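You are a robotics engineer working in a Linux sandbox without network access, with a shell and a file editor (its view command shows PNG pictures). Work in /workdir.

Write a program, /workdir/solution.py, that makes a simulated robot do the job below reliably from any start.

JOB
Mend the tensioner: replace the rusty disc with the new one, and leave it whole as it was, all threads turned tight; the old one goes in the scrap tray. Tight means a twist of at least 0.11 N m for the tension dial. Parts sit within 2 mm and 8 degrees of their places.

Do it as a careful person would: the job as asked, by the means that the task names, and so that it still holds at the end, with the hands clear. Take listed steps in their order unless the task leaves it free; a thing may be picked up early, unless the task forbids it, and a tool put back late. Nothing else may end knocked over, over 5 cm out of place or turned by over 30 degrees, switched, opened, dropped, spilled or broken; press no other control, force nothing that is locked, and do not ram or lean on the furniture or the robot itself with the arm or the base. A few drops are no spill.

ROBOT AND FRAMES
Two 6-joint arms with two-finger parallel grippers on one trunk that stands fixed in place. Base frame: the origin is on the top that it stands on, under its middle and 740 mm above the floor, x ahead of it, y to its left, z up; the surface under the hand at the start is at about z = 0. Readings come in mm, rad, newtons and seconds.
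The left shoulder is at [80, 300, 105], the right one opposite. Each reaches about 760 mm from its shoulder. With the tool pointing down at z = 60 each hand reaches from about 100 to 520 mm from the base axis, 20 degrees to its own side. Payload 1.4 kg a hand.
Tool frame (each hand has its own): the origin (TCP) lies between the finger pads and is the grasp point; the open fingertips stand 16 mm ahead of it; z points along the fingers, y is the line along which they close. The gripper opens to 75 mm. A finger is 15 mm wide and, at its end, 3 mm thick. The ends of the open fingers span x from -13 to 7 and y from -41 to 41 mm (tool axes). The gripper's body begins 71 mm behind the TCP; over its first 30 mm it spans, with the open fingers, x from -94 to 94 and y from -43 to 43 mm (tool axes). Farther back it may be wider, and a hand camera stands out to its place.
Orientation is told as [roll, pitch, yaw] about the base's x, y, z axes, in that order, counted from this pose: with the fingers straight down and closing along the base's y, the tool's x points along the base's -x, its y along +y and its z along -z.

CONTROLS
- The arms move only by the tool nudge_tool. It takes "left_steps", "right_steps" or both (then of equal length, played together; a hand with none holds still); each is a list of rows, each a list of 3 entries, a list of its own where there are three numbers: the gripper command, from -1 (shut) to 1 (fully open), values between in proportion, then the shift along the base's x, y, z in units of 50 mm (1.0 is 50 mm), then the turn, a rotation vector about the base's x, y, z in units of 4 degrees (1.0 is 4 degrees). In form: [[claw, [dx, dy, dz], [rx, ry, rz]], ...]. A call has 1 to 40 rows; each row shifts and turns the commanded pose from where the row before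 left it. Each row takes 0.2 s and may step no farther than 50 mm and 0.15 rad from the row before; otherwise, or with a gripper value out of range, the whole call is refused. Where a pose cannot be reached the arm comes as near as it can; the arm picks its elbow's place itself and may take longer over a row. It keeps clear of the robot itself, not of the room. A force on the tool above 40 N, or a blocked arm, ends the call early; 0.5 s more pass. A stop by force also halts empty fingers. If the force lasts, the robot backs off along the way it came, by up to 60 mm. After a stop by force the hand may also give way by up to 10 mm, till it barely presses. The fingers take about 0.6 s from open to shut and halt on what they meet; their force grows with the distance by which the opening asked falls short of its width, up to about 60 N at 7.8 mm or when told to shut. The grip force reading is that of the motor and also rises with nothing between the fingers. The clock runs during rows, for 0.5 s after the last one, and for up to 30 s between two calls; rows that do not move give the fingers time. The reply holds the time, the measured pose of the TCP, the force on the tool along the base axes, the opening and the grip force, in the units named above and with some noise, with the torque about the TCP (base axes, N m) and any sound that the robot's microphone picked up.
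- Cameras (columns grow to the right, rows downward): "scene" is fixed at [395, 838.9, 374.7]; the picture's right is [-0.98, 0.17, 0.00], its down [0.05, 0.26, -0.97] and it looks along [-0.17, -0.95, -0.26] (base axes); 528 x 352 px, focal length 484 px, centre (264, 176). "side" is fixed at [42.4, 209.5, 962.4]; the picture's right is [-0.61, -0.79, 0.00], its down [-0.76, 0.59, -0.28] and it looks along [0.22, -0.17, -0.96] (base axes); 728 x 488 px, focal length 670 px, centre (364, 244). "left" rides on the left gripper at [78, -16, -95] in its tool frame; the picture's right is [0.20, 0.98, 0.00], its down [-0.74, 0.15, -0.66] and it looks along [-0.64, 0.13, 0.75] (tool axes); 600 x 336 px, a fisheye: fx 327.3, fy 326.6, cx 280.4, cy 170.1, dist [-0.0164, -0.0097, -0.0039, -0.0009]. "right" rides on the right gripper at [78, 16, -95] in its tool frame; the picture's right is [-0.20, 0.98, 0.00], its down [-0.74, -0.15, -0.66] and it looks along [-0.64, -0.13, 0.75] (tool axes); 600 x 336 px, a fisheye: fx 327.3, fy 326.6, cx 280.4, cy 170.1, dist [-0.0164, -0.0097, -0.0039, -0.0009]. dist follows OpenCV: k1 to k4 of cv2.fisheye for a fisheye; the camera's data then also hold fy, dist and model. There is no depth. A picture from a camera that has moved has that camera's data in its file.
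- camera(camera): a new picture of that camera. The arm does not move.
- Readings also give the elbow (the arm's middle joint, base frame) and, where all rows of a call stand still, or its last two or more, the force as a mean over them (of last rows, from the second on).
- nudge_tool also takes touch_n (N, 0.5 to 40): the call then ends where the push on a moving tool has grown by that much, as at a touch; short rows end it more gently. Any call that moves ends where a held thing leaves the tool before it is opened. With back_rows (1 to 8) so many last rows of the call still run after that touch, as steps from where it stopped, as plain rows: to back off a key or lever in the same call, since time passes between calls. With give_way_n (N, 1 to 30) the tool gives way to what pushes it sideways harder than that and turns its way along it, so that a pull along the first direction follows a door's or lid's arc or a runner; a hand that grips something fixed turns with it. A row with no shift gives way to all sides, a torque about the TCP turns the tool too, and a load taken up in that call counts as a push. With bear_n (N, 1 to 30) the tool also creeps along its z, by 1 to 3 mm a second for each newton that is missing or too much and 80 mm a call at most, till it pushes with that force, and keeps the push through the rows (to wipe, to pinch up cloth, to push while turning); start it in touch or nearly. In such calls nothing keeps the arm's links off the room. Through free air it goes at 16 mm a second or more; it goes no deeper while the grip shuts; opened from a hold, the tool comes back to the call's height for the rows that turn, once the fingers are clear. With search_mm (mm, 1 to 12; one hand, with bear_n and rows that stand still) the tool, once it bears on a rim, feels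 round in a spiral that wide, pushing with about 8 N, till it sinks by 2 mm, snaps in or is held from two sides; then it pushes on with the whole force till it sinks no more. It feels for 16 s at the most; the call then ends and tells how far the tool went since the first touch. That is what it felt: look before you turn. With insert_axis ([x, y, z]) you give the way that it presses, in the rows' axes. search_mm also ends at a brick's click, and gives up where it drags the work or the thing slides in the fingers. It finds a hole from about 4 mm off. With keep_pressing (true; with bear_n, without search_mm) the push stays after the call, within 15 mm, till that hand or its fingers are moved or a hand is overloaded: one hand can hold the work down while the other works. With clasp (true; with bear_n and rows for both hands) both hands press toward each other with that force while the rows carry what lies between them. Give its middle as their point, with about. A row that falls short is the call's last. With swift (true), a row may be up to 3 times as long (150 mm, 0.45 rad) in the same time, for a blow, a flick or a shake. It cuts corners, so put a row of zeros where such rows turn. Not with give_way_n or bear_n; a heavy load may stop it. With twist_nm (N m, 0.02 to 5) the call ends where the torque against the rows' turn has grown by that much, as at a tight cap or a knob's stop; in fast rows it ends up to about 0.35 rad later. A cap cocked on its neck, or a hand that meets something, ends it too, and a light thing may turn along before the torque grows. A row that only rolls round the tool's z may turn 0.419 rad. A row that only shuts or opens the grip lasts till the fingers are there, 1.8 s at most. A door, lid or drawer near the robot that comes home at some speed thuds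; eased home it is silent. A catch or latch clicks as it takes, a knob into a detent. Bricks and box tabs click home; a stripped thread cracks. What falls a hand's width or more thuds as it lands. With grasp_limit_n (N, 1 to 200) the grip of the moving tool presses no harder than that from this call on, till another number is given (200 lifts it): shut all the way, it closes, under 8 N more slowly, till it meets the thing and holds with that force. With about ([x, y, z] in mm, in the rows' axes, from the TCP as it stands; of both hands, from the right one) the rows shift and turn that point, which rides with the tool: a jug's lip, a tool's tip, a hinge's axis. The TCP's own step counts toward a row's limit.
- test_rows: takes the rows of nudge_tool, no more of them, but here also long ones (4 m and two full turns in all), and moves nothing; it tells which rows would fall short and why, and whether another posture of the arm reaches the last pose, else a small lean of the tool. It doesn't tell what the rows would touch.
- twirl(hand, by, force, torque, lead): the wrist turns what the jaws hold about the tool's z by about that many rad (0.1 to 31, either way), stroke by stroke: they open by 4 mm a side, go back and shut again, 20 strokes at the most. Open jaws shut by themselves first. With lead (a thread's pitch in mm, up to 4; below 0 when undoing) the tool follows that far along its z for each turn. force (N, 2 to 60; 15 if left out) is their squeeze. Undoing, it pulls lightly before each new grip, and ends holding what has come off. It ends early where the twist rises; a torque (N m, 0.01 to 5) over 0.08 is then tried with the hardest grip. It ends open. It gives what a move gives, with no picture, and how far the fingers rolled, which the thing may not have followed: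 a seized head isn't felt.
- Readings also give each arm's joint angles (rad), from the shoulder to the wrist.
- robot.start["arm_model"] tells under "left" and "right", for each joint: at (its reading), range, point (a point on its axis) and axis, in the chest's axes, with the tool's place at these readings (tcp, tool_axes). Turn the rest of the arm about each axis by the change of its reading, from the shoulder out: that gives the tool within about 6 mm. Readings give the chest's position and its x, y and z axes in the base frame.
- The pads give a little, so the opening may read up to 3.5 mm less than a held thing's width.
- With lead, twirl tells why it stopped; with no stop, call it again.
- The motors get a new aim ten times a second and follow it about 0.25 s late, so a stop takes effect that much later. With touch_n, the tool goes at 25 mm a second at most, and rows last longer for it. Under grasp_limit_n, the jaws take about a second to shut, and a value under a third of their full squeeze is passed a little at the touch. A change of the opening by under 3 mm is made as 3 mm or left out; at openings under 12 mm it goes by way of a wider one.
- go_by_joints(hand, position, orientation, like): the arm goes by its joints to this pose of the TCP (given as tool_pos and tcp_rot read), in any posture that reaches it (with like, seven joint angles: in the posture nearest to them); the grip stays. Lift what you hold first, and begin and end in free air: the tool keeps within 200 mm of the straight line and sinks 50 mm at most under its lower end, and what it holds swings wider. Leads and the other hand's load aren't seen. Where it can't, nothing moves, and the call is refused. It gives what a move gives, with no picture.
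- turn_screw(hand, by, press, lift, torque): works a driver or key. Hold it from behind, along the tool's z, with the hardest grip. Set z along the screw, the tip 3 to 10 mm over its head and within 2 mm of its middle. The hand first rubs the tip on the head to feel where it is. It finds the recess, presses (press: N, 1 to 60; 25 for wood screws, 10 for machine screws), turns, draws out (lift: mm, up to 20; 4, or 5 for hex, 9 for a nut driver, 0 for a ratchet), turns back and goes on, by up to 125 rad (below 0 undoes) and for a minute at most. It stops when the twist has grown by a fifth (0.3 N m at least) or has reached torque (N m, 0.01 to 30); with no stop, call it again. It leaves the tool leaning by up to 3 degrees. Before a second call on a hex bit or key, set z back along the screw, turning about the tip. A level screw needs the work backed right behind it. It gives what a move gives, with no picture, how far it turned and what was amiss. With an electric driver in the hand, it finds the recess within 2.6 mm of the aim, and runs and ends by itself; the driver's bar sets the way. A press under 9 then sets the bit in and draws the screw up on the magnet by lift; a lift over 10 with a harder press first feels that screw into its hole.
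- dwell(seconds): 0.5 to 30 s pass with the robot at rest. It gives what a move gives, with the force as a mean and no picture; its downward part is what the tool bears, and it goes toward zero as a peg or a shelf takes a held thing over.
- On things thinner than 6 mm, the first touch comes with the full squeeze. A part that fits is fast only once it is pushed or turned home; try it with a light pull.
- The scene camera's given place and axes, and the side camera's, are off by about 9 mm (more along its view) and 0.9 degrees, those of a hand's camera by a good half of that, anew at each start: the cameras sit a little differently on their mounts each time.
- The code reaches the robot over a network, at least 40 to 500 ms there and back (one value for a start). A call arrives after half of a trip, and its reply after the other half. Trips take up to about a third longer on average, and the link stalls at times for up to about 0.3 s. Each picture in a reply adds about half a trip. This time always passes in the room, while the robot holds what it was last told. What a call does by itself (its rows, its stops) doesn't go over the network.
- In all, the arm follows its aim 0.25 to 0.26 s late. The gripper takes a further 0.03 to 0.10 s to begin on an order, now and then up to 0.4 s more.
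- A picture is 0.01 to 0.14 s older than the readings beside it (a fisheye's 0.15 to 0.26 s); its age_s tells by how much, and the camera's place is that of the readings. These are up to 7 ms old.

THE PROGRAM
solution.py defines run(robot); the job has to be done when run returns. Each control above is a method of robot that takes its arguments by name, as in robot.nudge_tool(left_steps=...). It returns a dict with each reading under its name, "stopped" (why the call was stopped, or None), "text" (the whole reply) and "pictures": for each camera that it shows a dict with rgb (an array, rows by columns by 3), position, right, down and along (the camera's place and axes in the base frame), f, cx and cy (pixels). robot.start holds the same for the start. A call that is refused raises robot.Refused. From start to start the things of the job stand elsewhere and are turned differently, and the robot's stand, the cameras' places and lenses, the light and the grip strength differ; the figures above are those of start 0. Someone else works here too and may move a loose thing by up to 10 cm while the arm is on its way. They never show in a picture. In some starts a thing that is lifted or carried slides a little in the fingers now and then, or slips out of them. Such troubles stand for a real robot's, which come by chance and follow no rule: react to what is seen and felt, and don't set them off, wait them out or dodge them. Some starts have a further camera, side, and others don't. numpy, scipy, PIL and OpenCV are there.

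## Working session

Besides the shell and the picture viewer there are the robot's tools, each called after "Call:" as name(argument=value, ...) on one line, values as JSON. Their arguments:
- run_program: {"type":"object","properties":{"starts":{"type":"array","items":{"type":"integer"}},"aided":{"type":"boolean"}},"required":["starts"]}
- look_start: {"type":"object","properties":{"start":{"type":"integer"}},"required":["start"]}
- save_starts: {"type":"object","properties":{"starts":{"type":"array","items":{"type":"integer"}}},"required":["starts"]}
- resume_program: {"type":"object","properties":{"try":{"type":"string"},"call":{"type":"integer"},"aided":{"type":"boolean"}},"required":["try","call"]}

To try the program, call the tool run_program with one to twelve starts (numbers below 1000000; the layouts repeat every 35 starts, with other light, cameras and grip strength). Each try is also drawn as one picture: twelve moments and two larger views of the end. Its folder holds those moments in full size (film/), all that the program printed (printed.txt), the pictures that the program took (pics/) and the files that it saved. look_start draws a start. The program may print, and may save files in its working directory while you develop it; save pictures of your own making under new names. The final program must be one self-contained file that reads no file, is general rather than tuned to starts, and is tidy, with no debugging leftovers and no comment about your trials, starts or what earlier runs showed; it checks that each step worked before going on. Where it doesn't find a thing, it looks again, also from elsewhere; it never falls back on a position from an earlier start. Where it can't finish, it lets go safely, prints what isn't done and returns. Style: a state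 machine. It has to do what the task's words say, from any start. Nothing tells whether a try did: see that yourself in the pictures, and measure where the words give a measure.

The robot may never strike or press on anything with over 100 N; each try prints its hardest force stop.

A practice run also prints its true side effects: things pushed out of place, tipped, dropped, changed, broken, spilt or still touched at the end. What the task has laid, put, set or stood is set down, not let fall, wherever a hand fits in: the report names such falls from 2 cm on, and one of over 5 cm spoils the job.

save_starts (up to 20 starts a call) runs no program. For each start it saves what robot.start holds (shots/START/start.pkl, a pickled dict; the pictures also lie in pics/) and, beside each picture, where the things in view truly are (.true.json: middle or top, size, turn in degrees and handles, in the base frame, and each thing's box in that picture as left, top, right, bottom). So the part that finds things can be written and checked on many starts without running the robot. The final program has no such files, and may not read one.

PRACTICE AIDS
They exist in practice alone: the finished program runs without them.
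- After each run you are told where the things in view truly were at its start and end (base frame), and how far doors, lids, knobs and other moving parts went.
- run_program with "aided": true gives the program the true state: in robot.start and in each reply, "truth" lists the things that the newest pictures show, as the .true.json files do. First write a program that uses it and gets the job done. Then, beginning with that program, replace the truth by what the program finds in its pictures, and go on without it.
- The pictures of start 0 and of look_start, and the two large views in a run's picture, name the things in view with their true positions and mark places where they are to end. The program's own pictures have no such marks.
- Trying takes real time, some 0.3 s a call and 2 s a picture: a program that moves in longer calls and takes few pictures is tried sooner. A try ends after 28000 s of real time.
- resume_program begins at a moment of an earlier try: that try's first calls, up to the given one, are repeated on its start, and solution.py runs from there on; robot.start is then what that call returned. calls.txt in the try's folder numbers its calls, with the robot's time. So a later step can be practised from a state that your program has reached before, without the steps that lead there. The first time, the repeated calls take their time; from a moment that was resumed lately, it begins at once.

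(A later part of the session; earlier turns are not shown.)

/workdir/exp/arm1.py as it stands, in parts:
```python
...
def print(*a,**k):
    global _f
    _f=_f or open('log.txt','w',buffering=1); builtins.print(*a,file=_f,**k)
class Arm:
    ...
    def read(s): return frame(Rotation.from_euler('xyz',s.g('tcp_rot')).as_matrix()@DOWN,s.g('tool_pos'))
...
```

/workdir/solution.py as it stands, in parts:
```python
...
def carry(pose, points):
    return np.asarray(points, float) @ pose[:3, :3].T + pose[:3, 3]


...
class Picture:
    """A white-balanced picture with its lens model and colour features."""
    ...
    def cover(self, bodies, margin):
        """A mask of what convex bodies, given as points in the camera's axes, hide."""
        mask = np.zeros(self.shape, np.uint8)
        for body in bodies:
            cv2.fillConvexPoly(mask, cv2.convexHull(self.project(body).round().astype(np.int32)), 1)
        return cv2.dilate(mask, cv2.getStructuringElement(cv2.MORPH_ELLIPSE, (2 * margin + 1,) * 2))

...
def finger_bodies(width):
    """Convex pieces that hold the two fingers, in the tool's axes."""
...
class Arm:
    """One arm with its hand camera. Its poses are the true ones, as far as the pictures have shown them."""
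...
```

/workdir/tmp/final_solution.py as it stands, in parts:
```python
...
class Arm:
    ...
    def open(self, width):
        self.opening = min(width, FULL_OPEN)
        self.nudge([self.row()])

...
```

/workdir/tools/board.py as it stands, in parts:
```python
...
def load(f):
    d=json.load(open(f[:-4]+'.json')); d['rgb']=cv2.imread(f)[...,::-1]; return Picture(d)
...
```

Call:
run_program(starts=[124,125,128,131,132,133,134,135,137,138,139,141])

```text
start 124: the program ran to its end; ended at 825 s after 443 calls; force stops 0; side effects: none; picture: runs/056_start124/film.png
truly, at the start (base frame, mm): 
truly, at the end (base frame, mm): felt washer middle [225.0, 212.0, 44.0], turned -91.0 degrees; new disc middle [225.0, 212.0, 51.0], turned 179.0 degrees; disc middle [225.0, 212.0, 61.0], turned -101.0 degrees; release collar middle [225.0, 212.0, 70.0], turned -70.0 degrees; tension spring middle [225.0, 212.0, 82.0], turned -85.0 degrees; spring collar middle [225.0, 212.0, 94.0], turned -89.0 degrees; disc middle [225.0, 128.0, 51.0], turned -90.0 degrees; disc middle [225.0, 128.0, 61.0], turned -90.0 degrees; release collar middle [225.0, 128.0, 70.0], turned -90.0 degrees; tension spring middle [225.0, 128.0, 82.0], turned -90.0 degrees; spring collar middle [225.0, 128.0, 94.0], turned -90.0 degrees; tension dial middle [225.0, 212.0, 106.0], turned -36.0 degrees; tension dial middle [225.0, 128.0, 106.0], turned -90.0 degrees; rusty disc middle [317.0, 93.0, 9.0], turned -142.0 degrees; scrap tray top [319.0, 92.0, 4.0], turned 97.0 degrees; thread cone middle [600.0, -325.0, 57.0], turned -20.0 degrees
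The tensioner is mended.

start 125: the program ran to its end; ended at 679 s after 402 calls; force stops 0; side effects: none; picture: runs/056_start125/film.png
truly, at the start (base frame, mm): 
truly, at the end (base frame, mm): felt washer middle [225.0, 212.0, 44.0], turned -100.0 degrees; new disc middle [225.0, 212.0, 51.0], turned -65.0 degrees; disc middle [225.0, 212.0, 61.0], turned -119.0 degrees; release collar middle [225.0, 212.0, 70.0], turned -91.0 degrees; tension spring middle [225.0, 212.0, 82.0], turned -90.0 degrees; spring collar middle [225.0, 212.0, 94.0], turned -88.0 degrees; felt washer middle [225.0, 128.0, 44.0], turned -90.0 degrees; disc middle [225.0, 128.0, 51.0], turned -90.0 degrees; disc middle [225.0, 128.0, 61.0], turned -90.0 degrees; release collar middle [225.0, 128.0, 70.0], turned -90.0 degrees; tension spring middle [225.0, 128.0, 82.0], turned -90.0 degrees; spring collar middle [225.0, 128.0, 94.0], turned -90.0 degrees; tension dial middle [225.0, 212.0, 106.0], turned -33.0 degrees; tension dial middle [225.0, 128.0, 106.0], turned -90.0 degrees; rusty disc middle [257.0, -62.0, 9.0], turned -134.0 degrees; scrap tray top [255.0, -60.0, 4.0], turned -90.0 degrees
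The tensioner is mended.

start 128: the program ran to its end; ended at 698 s after 508 calls; force stops 0; side effects: none; picture: runs/056_start128/film.png
truly, at the start (base frame, mm): felt washer middle [309.0, 132.0, 44.0], turned -135.0 degrees; new disc middle [427.0, 261.0, 13.0], turned -170.0 degrees; disc middle [309.0, 132.0, 61.0], turned -135.0 degrees; release collar middle [309.0, 132.0, 70.0], turned -135.0 degrees; tension spring middle [309.0, 132.0, 82.0], turned -135.0 degrees; spring collar middle [309.0, 132.0, 94.0], turned -135.0 degrees; disc middle [250.0, 73.0, 51.0], turned -135.0 degrees; disc middle [250.0, 73.0, 61.0], turned -135.0 degrees; release collar middle [250.0, 73.0, 70.0], turned -135.0 degrees; tension spring middle [250.0, 73.0, 82.0], turned -135.0 degrees; spring collar middle [250.0, 73.0, 94.0], turned -135.0 degrees; tension dial middle [309.0, 132.0, 106.0], turned -135.0 degrees; tension dial middle [250.0, 73.0, 106.0], turned -135.0 degrees; rusty disc middle [309.0, 132.0, 51.0], turned -135.0 degrees; scrap tray top [138.0, -81.0, 4.0], turned -135.0 degrees; spares rest middle [427.0, 261.0, 8.0], turned -170.0 degrees
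truly, at the end (base frame, mm): new disc middle [309.0, 132.0, 51.0], turned 122.0 degrees; disc middle [309.0, 133.0, 61.0], turned 83.0 degrees; release collar middle [309.0, 132.0, 70.0], turned -137.0 degrees; tension spring middle [309.0, 133.0, 82.0], turned -135.0 degrees; spring collar middle [309.0, 132.0, 94.0], turned -137.0 degrees; disc middle [250.0, 73.0, 51.0], turned -135.0 degrees; disc middle [250.0, 73.0, 61.0], turned -135.0 degrees; release collar middle [250.0, 73.0, 70.0], turned -135.0 degrees; tension spring middle [250.0, 73.0, 82.0], turned -135.0 degrees; spring collar middle [250.0, 73.0, 94.0], turned -135.0 degrees; tension dial middle [309.0, 132.0, 106.0], turned -76.0 degrees; tension dial middle [250.0, 73.0, 106.0], turned -135.0 degrees; rusty disc middle [138.0, -84.0, 9.0], turned 162.0 degrees; scrap tray top [138.0, -81.0, 4.0], turned -135.0 degrees; leaflet middle [513.0, 28.0, 133.0], turned -144.0 degrees; thread cone middle [265.0, -477.0, 57.0], turned -135.0 degrees
The tensioner is mended.

start 131: the program ran to its end; ended at 715 s after 483 calls; force stops 0; side effects: none; picture: runs/056_start131/film.png
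truly, at the start (base frame, mm): felt washer middle [309.0, 132.0, 44.0], turned -135.0 degrees; new disc middle [310.0, 316.0, 13.0], turned -118.0 degrees; disc middle [309.0, 132.0, 61.0], turned -135.0 degrees; release collar middle [309.0, 132.0, 70.0], turned -135.0 degrees; tension spring middle [309.0, 132.0, 82.0], turned -135.0 degrees; spring collar middle [309.0, 132.0, 94.0], turned -135.0 degrees; felt washer middle [250.0, 73.0, 44.0], turned -135.0 degrees; disc middle [250.0, 73.0, 51.0], turned -135.0 degrees; disc middle [250.0, 73.0, 61.0], turned -135.0 degrees; release collar middle [250.0, 73.0, 70.0], turned -135.0 degrees; tension spring middle [250.0, 73.0, 82.0], turned -135.0 degrees; spring collar middle [250.0, 73.0, 94.0], turned -135.0 degrees; tension dial middle [309.0, 132.0, 106.0], turned -135.0 degrees; tension dial middle [250.0, 73.0, 106.0], turned -135.0 degrees; rusty disc middle [309.0, 132.0, 51.0], turned -135.0 degrees; scrap tray top [138.0, -81.0, 4.0], turned -135.0 degrees
truly, at the end (base frame, mm): 
The tensioner is mended.

start 132: the program ran to its end; ended at 781 s after 440 calls; force stops 0; side effects: none; picture: runs/056_start132/film.png
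truly, at the start (base frame, mm): 
truly, at the end (base frame, mm): felt washer middle [309.0, 133.0, 44.0], turned -136.0 degrees; new disc middle [309.0, 133.0, 51.0], turned 111.0 degrees; disc middle [309.0, 132.0, 61.0], turned -136.0 degrees; release collar middle [309.0, 133.0, 70.0], turned -136.0 degrees; tension spring middle [309.0, 133.0, 82.0], turned -136.0 degrees; disc middle [250.0, 73.0, 51.0], turned -135.0 degrees; disc middle [250.0, 73.0, 61.0], turned -135.0 degrees; release collar middle [250.0, 73.0, 70.0], turned -135.0 degrees; tension spring middle [250.0, 73.0, 82.0], turned -135.0 degrees; tension dial middle [309.0, 132.0, 106.0], turned -74.0 degrees; tension dial middle [250.0, 73.0, 106.0], turned -135.0 degrees; rusty disc middle [139.0, -84.0, 9.0], turned 139.0 degrees; scrap tray top [138.0, -81.0, 4.0], turned -135.0 degrees; thread cone middle [265.0, -477.0, 57.0], turned -135.0 degrees; spares rest middle [298.0, 281.0, 8.0], turned -159.0 degrees; thread cone middle [194.0, -513.0, 57.0], turned -65.0 degrees
The tensioner is mended.

start 133: the program ran to its end; ended at 740 s after 542 calls; force stops 0; side effects: none; picture: runs/056_start133/film.png
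truly, at the start (base frame, mm): 
truly, at the end (base frame, mm): new disc middle [309.0, 132.0, 51.0], turned -110.0 degrees; disc middle [309.0, 133.0, 61.0], turned -136.0 degrees; release collar middle [309.0, 132.0, 70.0], turned -139.0 degrees; tension spring middle [309.0, 132.0, 82.0], turned 18.0 degrees; spring collar middle [309.0, 132.0, 94.0], turned -137.0 degrees; disc middle [250.0, 73.0, 51.0], turned -135.0 degrees; disc middle [250.0, 73.0, 61.0], turned -135.0 degrees; release collar middle [250.0, 73.0, 70.0], turned -135.0 degrees; tension spring middle [250.0, 73.0, 82.0], turned -135.0 degrees; spring collar middle [250.0, 73.0, 94.0], turned -135.0 degrees; tension dial middle [309.0, 132.0, 106.0], turned -74.0 degrees; tension dial middle [250.0, 73.0, 106.0], turned -135.0 degrees; rusty disc middle [138.0, -84.0, 9.0], turned 140.0 degrees; scrap tray top [138.0, -81.0, 4.0], turned -135.0 degrees; thread cone middle [265.0, -477.0, 57.0], turned -135.0 degrees; spares rest middle [317.0, 259.0, 8.0], turned -147.0 degrees
The tensioner is mended.

start 134: the program ran to its end; ended at 780 s after 453 calls; force stops 0; side effects: none; picture: runs/056_start134/film.png
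truly, at the start (base frame, mm): 
truly, at the end (base frame, mm): new disc middle [309.0, 133.0, 51.0], turned -135.0 degrees; disc middle [309.0, 133.0, 61.0], turned 174.0 degrees; release collar middle [309.0, 132.0, 70.0], turned -114.0 degrees; tension spring middle [309.0, 132.0, 82.0], turned -139.0 degrees; spring collar middle [309.0, 132.0, 94.0], turned -136.0 degrees; disc middle [250.0, 73.0, 51.0], turned -135.0 degrees; disc middle [250.0, 73.0, 61.0], turned -135.0 degrees; release collar middle [250.0, 73.0, 70.0], turned -135.0 degrees; tension spring middle [250.0, 73.0, 82.0], turned -135.0 degrees; spring collar middle [250.0, 73.0, 94.0], turned -135.0 degrees; tension dial middle [309.0, 132.0, 106.0], turned -77.0 degrees; tension dial middle [250.0, 73.0, 106.0], turned -135.0 degrees; rusty disc middle [137.0, -84.0, 9.0], turned 132.0 degrees; scrap tray top [138.0, -81.0, 4.0], turned -135.0 degrees; leaflet middle [463.0, -24.0, 133.0], turned -144.0 degrees; spares rest middle [358.0, 319.0, 8.0], turned -157.0 degrees
The tensioner is mended.

start 135: the program ran to its end; ended at 682 s after 445 calls; force stops 0; side effects: none; picture: runs/056_start135/film.png
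truly, at the start (base frame, mm): 
truly, at the end (base frame, mm): 
The tensioner is mended.

start 137: the program ran to its end; ended at 730 s after 502 calls; force stops 0; side effects: none; picture: runs/056_start137/film.png
truly, at the start (base frame, mm): felt washer middle [309.0, 132.0, 44.0], turned -135.0 degrees; new disc middle [401.0, 237.0, 13.0], turned -140.0 degrees; disc middle [309.0, 132.0, 61.0], turned -135.0 degrees; release collar middle [309.0, 132.0, 70.0], turned -135.0 degrees; tension spring middle [309.0, 132.0, 82.0], turned -135.0 degrees; spring collar middle [309.0, 132.0, 94.0], turned -135.0 degrees; disc middle [250.0, 73.0, 51.0], turned -135.0 degrees; disc middle [250.0, 73.0, 61.0], turned -135.0 degrees; release collar middle [250.0, 73.0, 70.0], turned -135.0 degrees; tension spring middle [250.0, 73.0, 82.0], turned -135.0 degrees; spring collar middle [250.0, 73.0, 94.0], turned -135.0 degrees; tension dial middle [309.0, 132.0, 106.0], turned -135.0 degrees; tension dial middle [250.0, 73.0, 106.0], turned -135.0 degrees; rusty disc middle [309.0, 132.0, 51.0], turned -135.0 degrees; scrap tray top [138.0, -81.0, 4.0], turned -135.0 degrees; spares rest middle [401.0, 237.0, 8.0], turned -140.0 degrees
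truly, at the end (base frame, mm): 
The tensioner is mended.

start 138: the program ran to its end; ended at 662 s after 406 calls; force stops 0; side effects: none; picture: runs/056_start138/film.png
truly, at the start (base frame, mm): 
truly, at the end (base frame, mm): 
The tensioner is mended.

start 139: the program ran to its end; ended at 669 s after 473 calls; force stops 0; side effects: none; picture: runs/056_start139/film.png
truly, at the start (base frame, mm): new disc middle [157.0, 263.0, 13.0], turned -89.0 degrees; disc middle [275.0, 212.0, 61.0], turned -90.0 degrees; release collar middle [275.0, 212.0, 70.0], turned -90.0 degrees; tension spring middle [275.0, 212.0, 82.0], turned -90.0 degrees; spring collar middle [275.0, 212.0, 94.0], turned -90.0 degrees; felt washer middle [275.0, 128.0, 44.0], turned -90.0 degrees; disc middle [275.0, 128.0, 51.0], turned -90.0 degrees; disc middle [275.0, 128.0, 61.0], turned -90.0 degrees; release collar middle [275.0, 128.0, 70.0], turned -90.0 degrees; tension spring middle [275.0, 128.0, 82.0], turned -90.0 degrees; tension dial middle [275.0, 212.0, 106.0], turned -90.0 degrees; tension dial middle [275.0, 128.0, 106.0], turned -90.0 degrees; rusty disc middle [275.0, 212.0, 51.0], turned -90.0 degrees; scrap tray top [305.0, -60.0, 4.0], turned -90.0 degrees; leaflet middle [593.0, 192.0, 133.0], turned -92.0 degrees; thread cone middle [650.0, -325.0, 57.0], turned -20.0 degrees
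truly, at the end (base frame, mm): 
The tensioner is mended.

start 141: the program ran to its end; ended at 858 s after 577 calls; force stops 0; side effects: none; picture: runs/056_start141/film.png
truly, at the start (base frame, mm): 
truly, at the end (base frame, mm): felt washer middle [275.0, 162.0, 44.0], turned -101.0 degrees; new disc middle [275.0, 162.0, 51.0], turned -19.0 degrees; disc middle [275.0, 162.0, 61.0], turned -121.0 degrees; release collar middle [275.0, 162.0, 70.0], turned -85.0 degrees; tension spring middle [275.0, 162.0, 82.0], turned 143.0 degrees; spring collar middle [275.0, 162.0, 94.0], turned -89.0 degrees; felt washer middle [275.0, 78.0, 44.0], turned -90.0 degrees; disc middle [275.0, 78.0, 51.0], turned -90.0 degrees; disc middle [275.0, 78.0, 61.0], turned -90.0 degrees; release collar middle [275.0, 78.0, 70.0], turned -90.0 degrees; tension spring middle [275.0, 78.0, 82.0], turned -90.0 degrees; spring collar middle [275.0, 78.0, 94.0], turned -90.0 degrees; tension dial middle [275.0, 162.0, 106.0], turned -29.0 degrees; tension dial middle [275.0, 78.0, 106.0], turned -90.0 degrees; rusty disc middle [305.0, -112.0, 9.0], turned -128.0 degrees; scrap tray top [305.0, -110.0, 4.0], turned -90.0 degrees
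The tensioner is mended.
```

```bash
cd /workdir && python3 - <<'E'
import cv2,numpy as np,json,glob
ims=[]
for s in (131,135,137,138,139,124):
    im=cv2.imread(f'runs/056_start{s}/film.png')[600:,:640]; im=(255*(im/255.)**0.75).astype(np.uint8); cv2.putText(im,str(s),(25,20),0,0.6,(0,255,255),2); ims.append(im)
cv2.imwrite('tmp/a.png',np.vstack([np.hstack(ims[:3]),np.hstack(ims[3:])]))
import pickle
for f in sorted(glob.glob('runs/055_start19/0[01]*.pkl'))[:6]:
    print(f,[(t['name'],t.get('centre') or t.get('top'),t.get('yaw')) for t in pickle.load(open(f,'rb'))['truth'] or [] if 'tray' in t['name']])
E
grep "tensioner \[" runs/055_start19/log.txt | cut -c1-300; head -3 runs/056_start133/calls.txt; for r in runs/056_*; do echo -n "$(basename $r):$(grep -c . $r/calls.txt) "; done
```

```text
runs/055_start19/003.pkl []
runs/055_start19/006.pkl []
runs/055_start19/009.pkl []
runs/055_start19/012.pkl []
runs/055_start19/015.pkl []
runs/055_start19/017.pkl []
    tensioner [227.21 171.55   0.  ] -90.46122722011857 yellow 46 lean 0.0 rest ((332.4322814941406, 252.72586059570312), (74.05756378173828, 70.2041244506836), 8.356904029846191) tray ((320.9693908691406, 96.48255920410156), (92.23785400390625, 137.23854064941406), 6.804032802581787)
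1 0.4 s camera
2 1.7 s nudge_tool
3 1.8 s camera
056_start124:443 056_start125:402 056_start128:508 056_start131:483 056_start132:440 056_start133:542 056_start134:453 056_start135:445 056_start137:502 056_start138:406 056_start139:473 056_start141:577 
```

View /workdir/tmp/a.png

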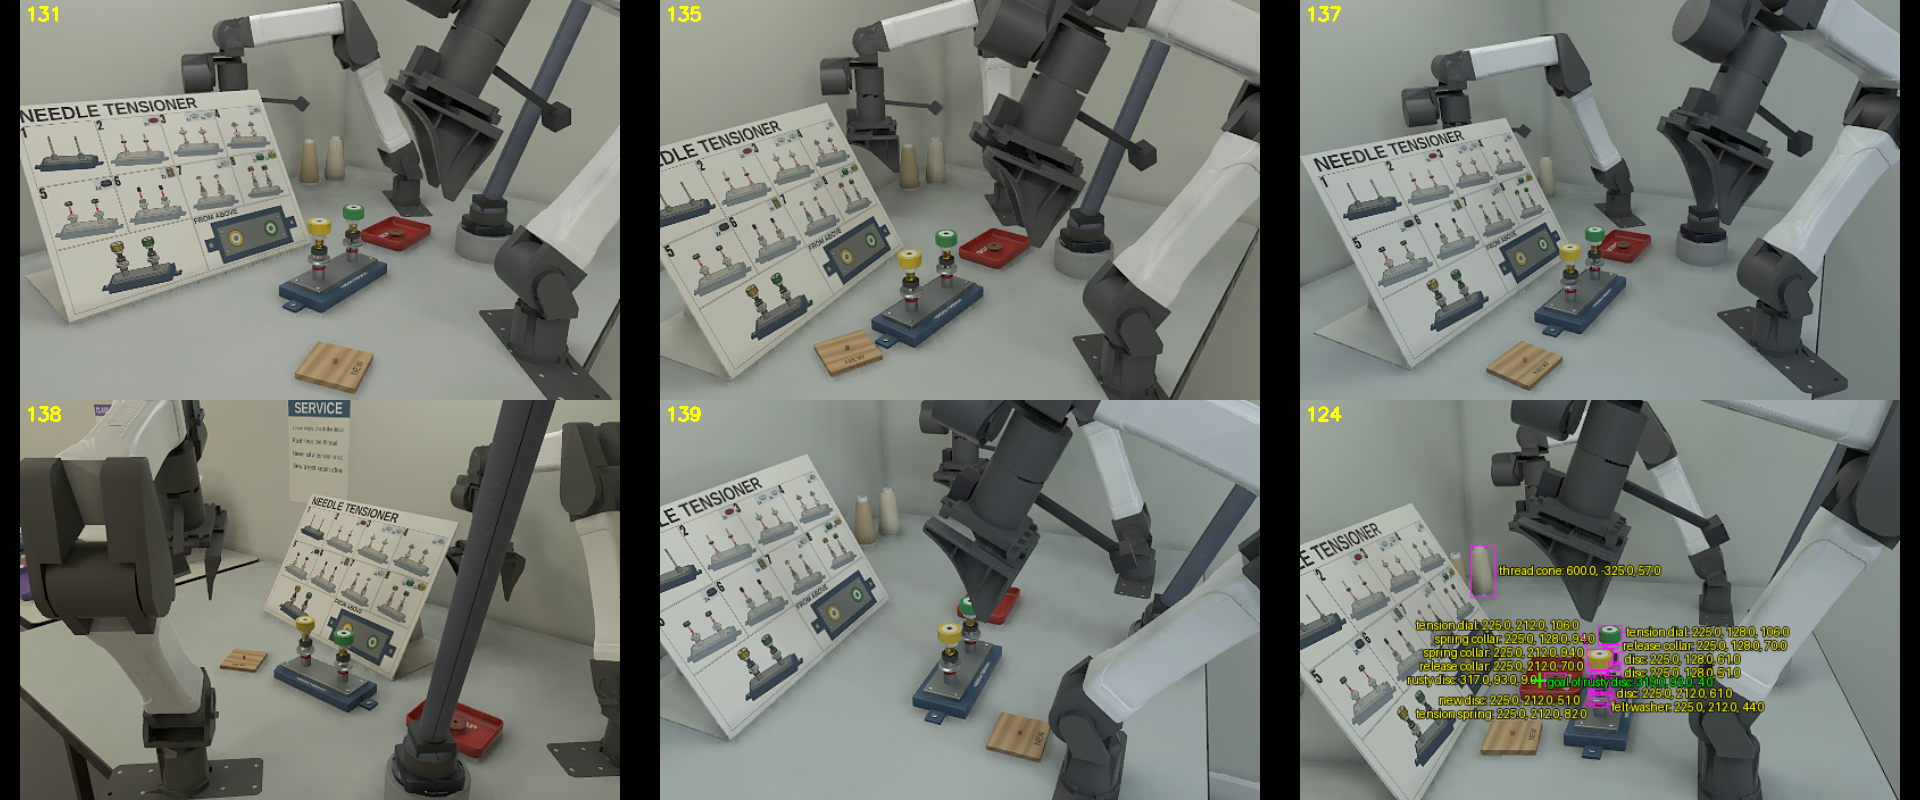

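```bash
cd /workdir && cat > tmp/sl.py <<'E'
import pickle,cv2,numpy as np,glob,json
exec(open('/workdir/solution.py').read())
st=pickle.load(open('shots/0/start.pkl','rb'))
class R: start=st
masks={}
for side in('left','right'):
    a=Arm(R,side); p=Picture(st['pictures'][side])
    cov=lambda w:p.cover([carry(inv(a.given_mount),b) for b in finger_bodies(w)],0)>0
    m=cov(75)&~cov(58); m[:170]=False; masks[side]=cv2.erode(m.astype(np.uint8),np.ones((7,7)))>0
for r in sorted(glob.glob('runs/056_*')):
    P=sorted(glob.glob(r+'/pics/*.png')); side=max(('left','right'),key=lambda k:sum(p.endswith(k+'.png') for p in P)); P=[p for p in P if p.endswith(side+'.png')]
    wide=[]
    for f in P:
        g=cv2.imread(f).mean(2); wide.append((g[masks[side]]<0.62*np.percentile(g,75)).mean()>0.85)
    runs=[];cur=None
    for f,w in zip(P,wide):
        n=f.split('/')[-1][:3]
        if w: cur=[cur[0] if cur else n,n]
        elif cur: runs.append('-'.join(cur)); cur=None
    print(r,side,len(P),runs)
E
python3 tmp/sl.py; ls runs/056_start139/pics/*.png | tail -3
```

```text
runs/056_start124 left 133 []
runs/056_start125 left 116 []
runs/056_start128 left 147 []
runs/056_start131 left 153 []
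runs/056_start132 left 135 []
runs/056_start133 left 172 []
runs/056_start134 left 140 ['000-000', '022-022']
runs/056_start135 left 136 []
runs/056_start137 left 160 ['000-000']
runs/056_start138 left 118 []
runs/056_start139 left 145 []
runs/056_start141 left 173 []
runs/056_start139/pics/468_left.png
runs/056_start139/pics/510_left.png
runs/056_start139/pics/517_left.png
```

```bash
cd /workdir && cat > tmp/sl.py <<'E'
import cv2,numpy as np,glob
for r in sorted(glob.glob('runs/056_*')):
    P=sorted(glob.glob(r+'/pics/*.png')); side=max(('left','right'),key=lambda k:sum(p.endswith(k+'.png') for p in P)); P=[p for p in P if p.endswith(side+'.png')]
    G=[cv2.imread(f).mean(2)[130:] for f in P]; D=[g<0.6*np.percentile(g,85) for g in G]
    ref=np.mean(D[1:5],0)>0.7
    iou=[(d&ref).sum()/ref.sum() for d in D]
    runs=[];cur=None
    for f,w in zip(P,iou):
        n=f.split('/')[-1][:3]
        if w>0.86: cur=[cur[0] if cur else n,n]
        elif cur: runs.append('-'.join(cur)); cur=None
    print(r,side,len(P),runs)
E
python3 tmp/sl.py
```

```text
runs/056_start124 left 133 ['000-034', '256-256']
runs/056_start125 left 116 ['000-014', '229-229']
runs/056_start128 left 147 ['000-021', '250-250']
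runs/056_start131 left 153 ['000-017', '260-260', '298-298']
runs/056_start132 left 135 ['000-022', '237-237']
runs/056_start133 left 172 ['000-021', '156-159', '211-215', '294-294']
runs/056_start134 left 140 ['000-022', '236-236']
runs/056_start135 left 136 ['000-021', '247-247']
runs/056_start137 left 160 ['000-017', '302-302']
runs/056_start138 left 118 ['003-021', '233-233']
runs/056_start139 left 145 ['000-020', '231-231', '355-355', '361-361']
runs/056_start141 left 173 ['000-021', '240-240', '354-358', '426-429', '477-480']
```

```bash
cd /workdir && python3 - <<'E'
import cv2,numpy as np,glob
rows=[]
for s,n in ((131,298),(133,156),(133,211),(139,355),(141,354),(141,426),(141,477)):
    P=sorted(glob.glob(f'runs/056_start{s}/pics/*left.png')); i=[int(p.split('/')[-1][:3]) for p in P].index(n)
    ims=[]
    for f in P[i-2:i+2]+([P[-1]] if s==139 else [P[i+2]]):
        im=cv2.resize(cv2.imread(f),None,fx=0.62,fy=0.62,interpolation=cv2.INTER_AREA); im=(255*(im/255.)**0.7).astype(np.uint8)
        cv2.putText(im,f"{s}/{f.split('/')[-1][:3]}",(5,15),0,0.5,(0,255,255),1); ims.append(im)
    rows.append(np.hstack(ims))
cv2.imwrite('tmp/a.png',np.vstack(rows))
E
```

```text
(no output)
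```

View /workdir/tmp/a.png

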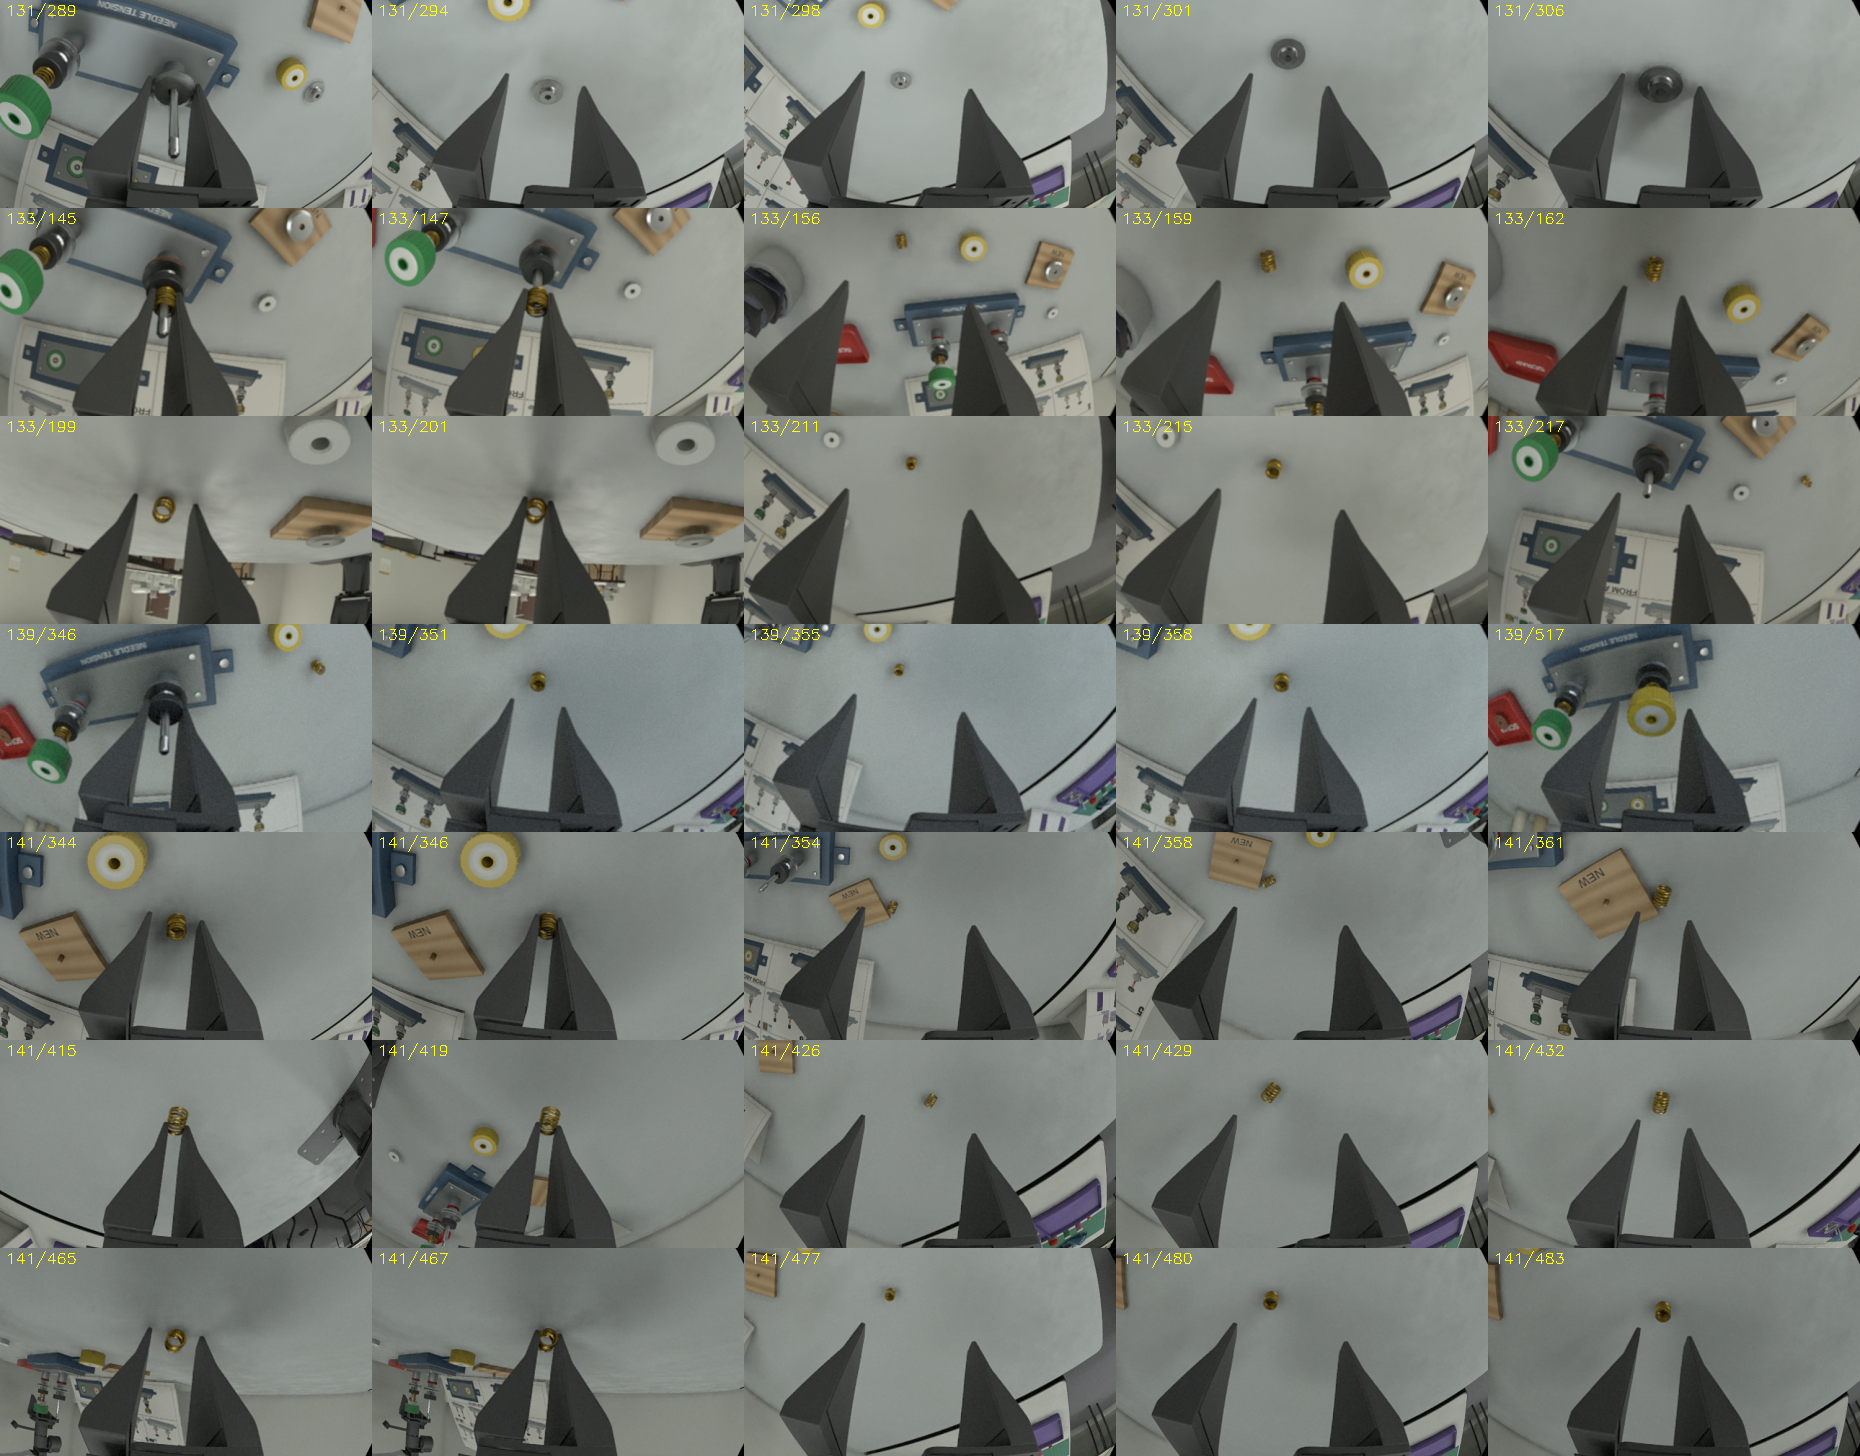

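```bash
cd /workdir && python3 - <<'E'
import cv2,numpy as np
ims=[]
for s in (85,86,88,89):
    im=cv2.imread(f'runs/046_start{s}/film.png')[600:,:640]; im=(255*(im/255.)**0.75).astype(np.uint8); cv2.putText(im,str(s),(25,20),0,0.6,(0,255,255),2); ims.append(im)
cv2.imwrite('tmp/a.png',np.vstack([np.hstack(ims[:2]),np.hstack(ims[2:])]))
E
cmp solution.py runs/056_start141/solution.py && echo "solution.py is the file that was tried"; awk 'length>120' solution.py | wc -l; grep -cE "pickle|truth|import os|import time" solution.py
```

```text
solution.py is the file that was tried
0
0
```

View /workdir/tmp/a.png

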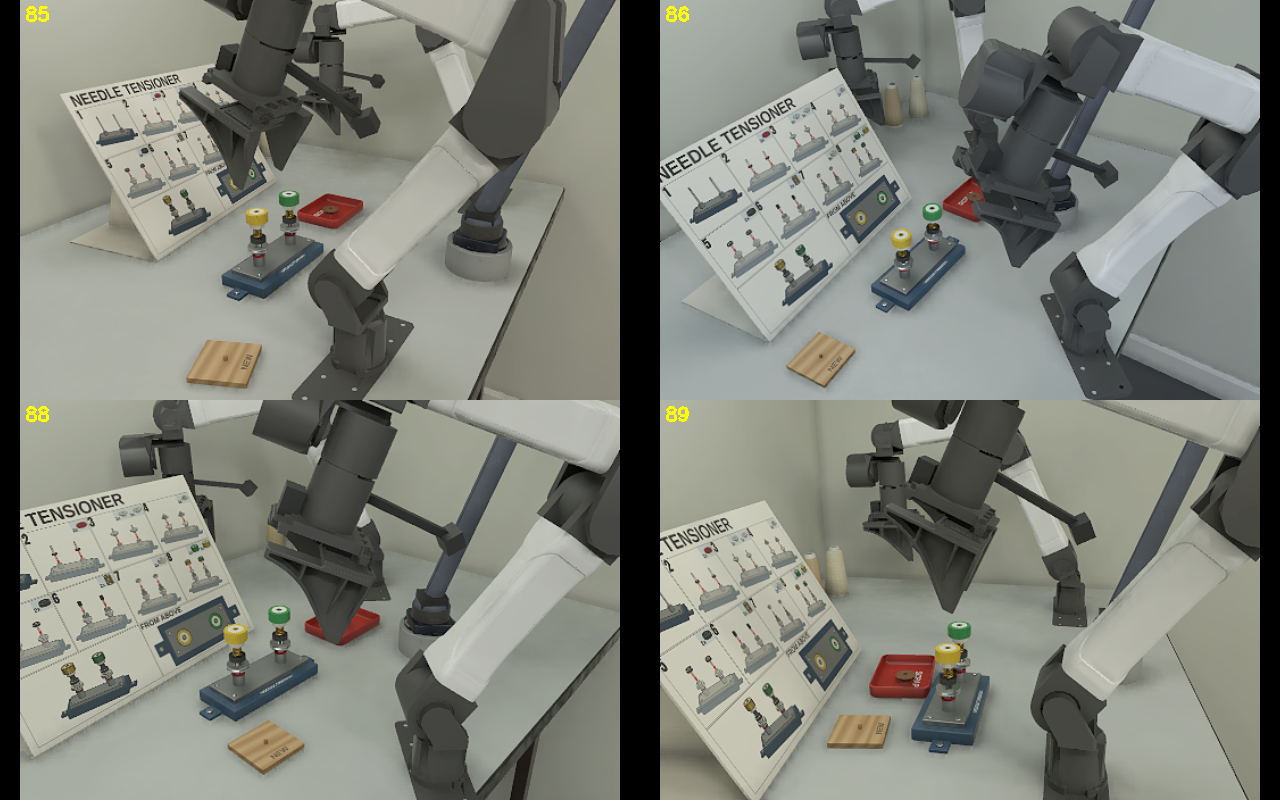

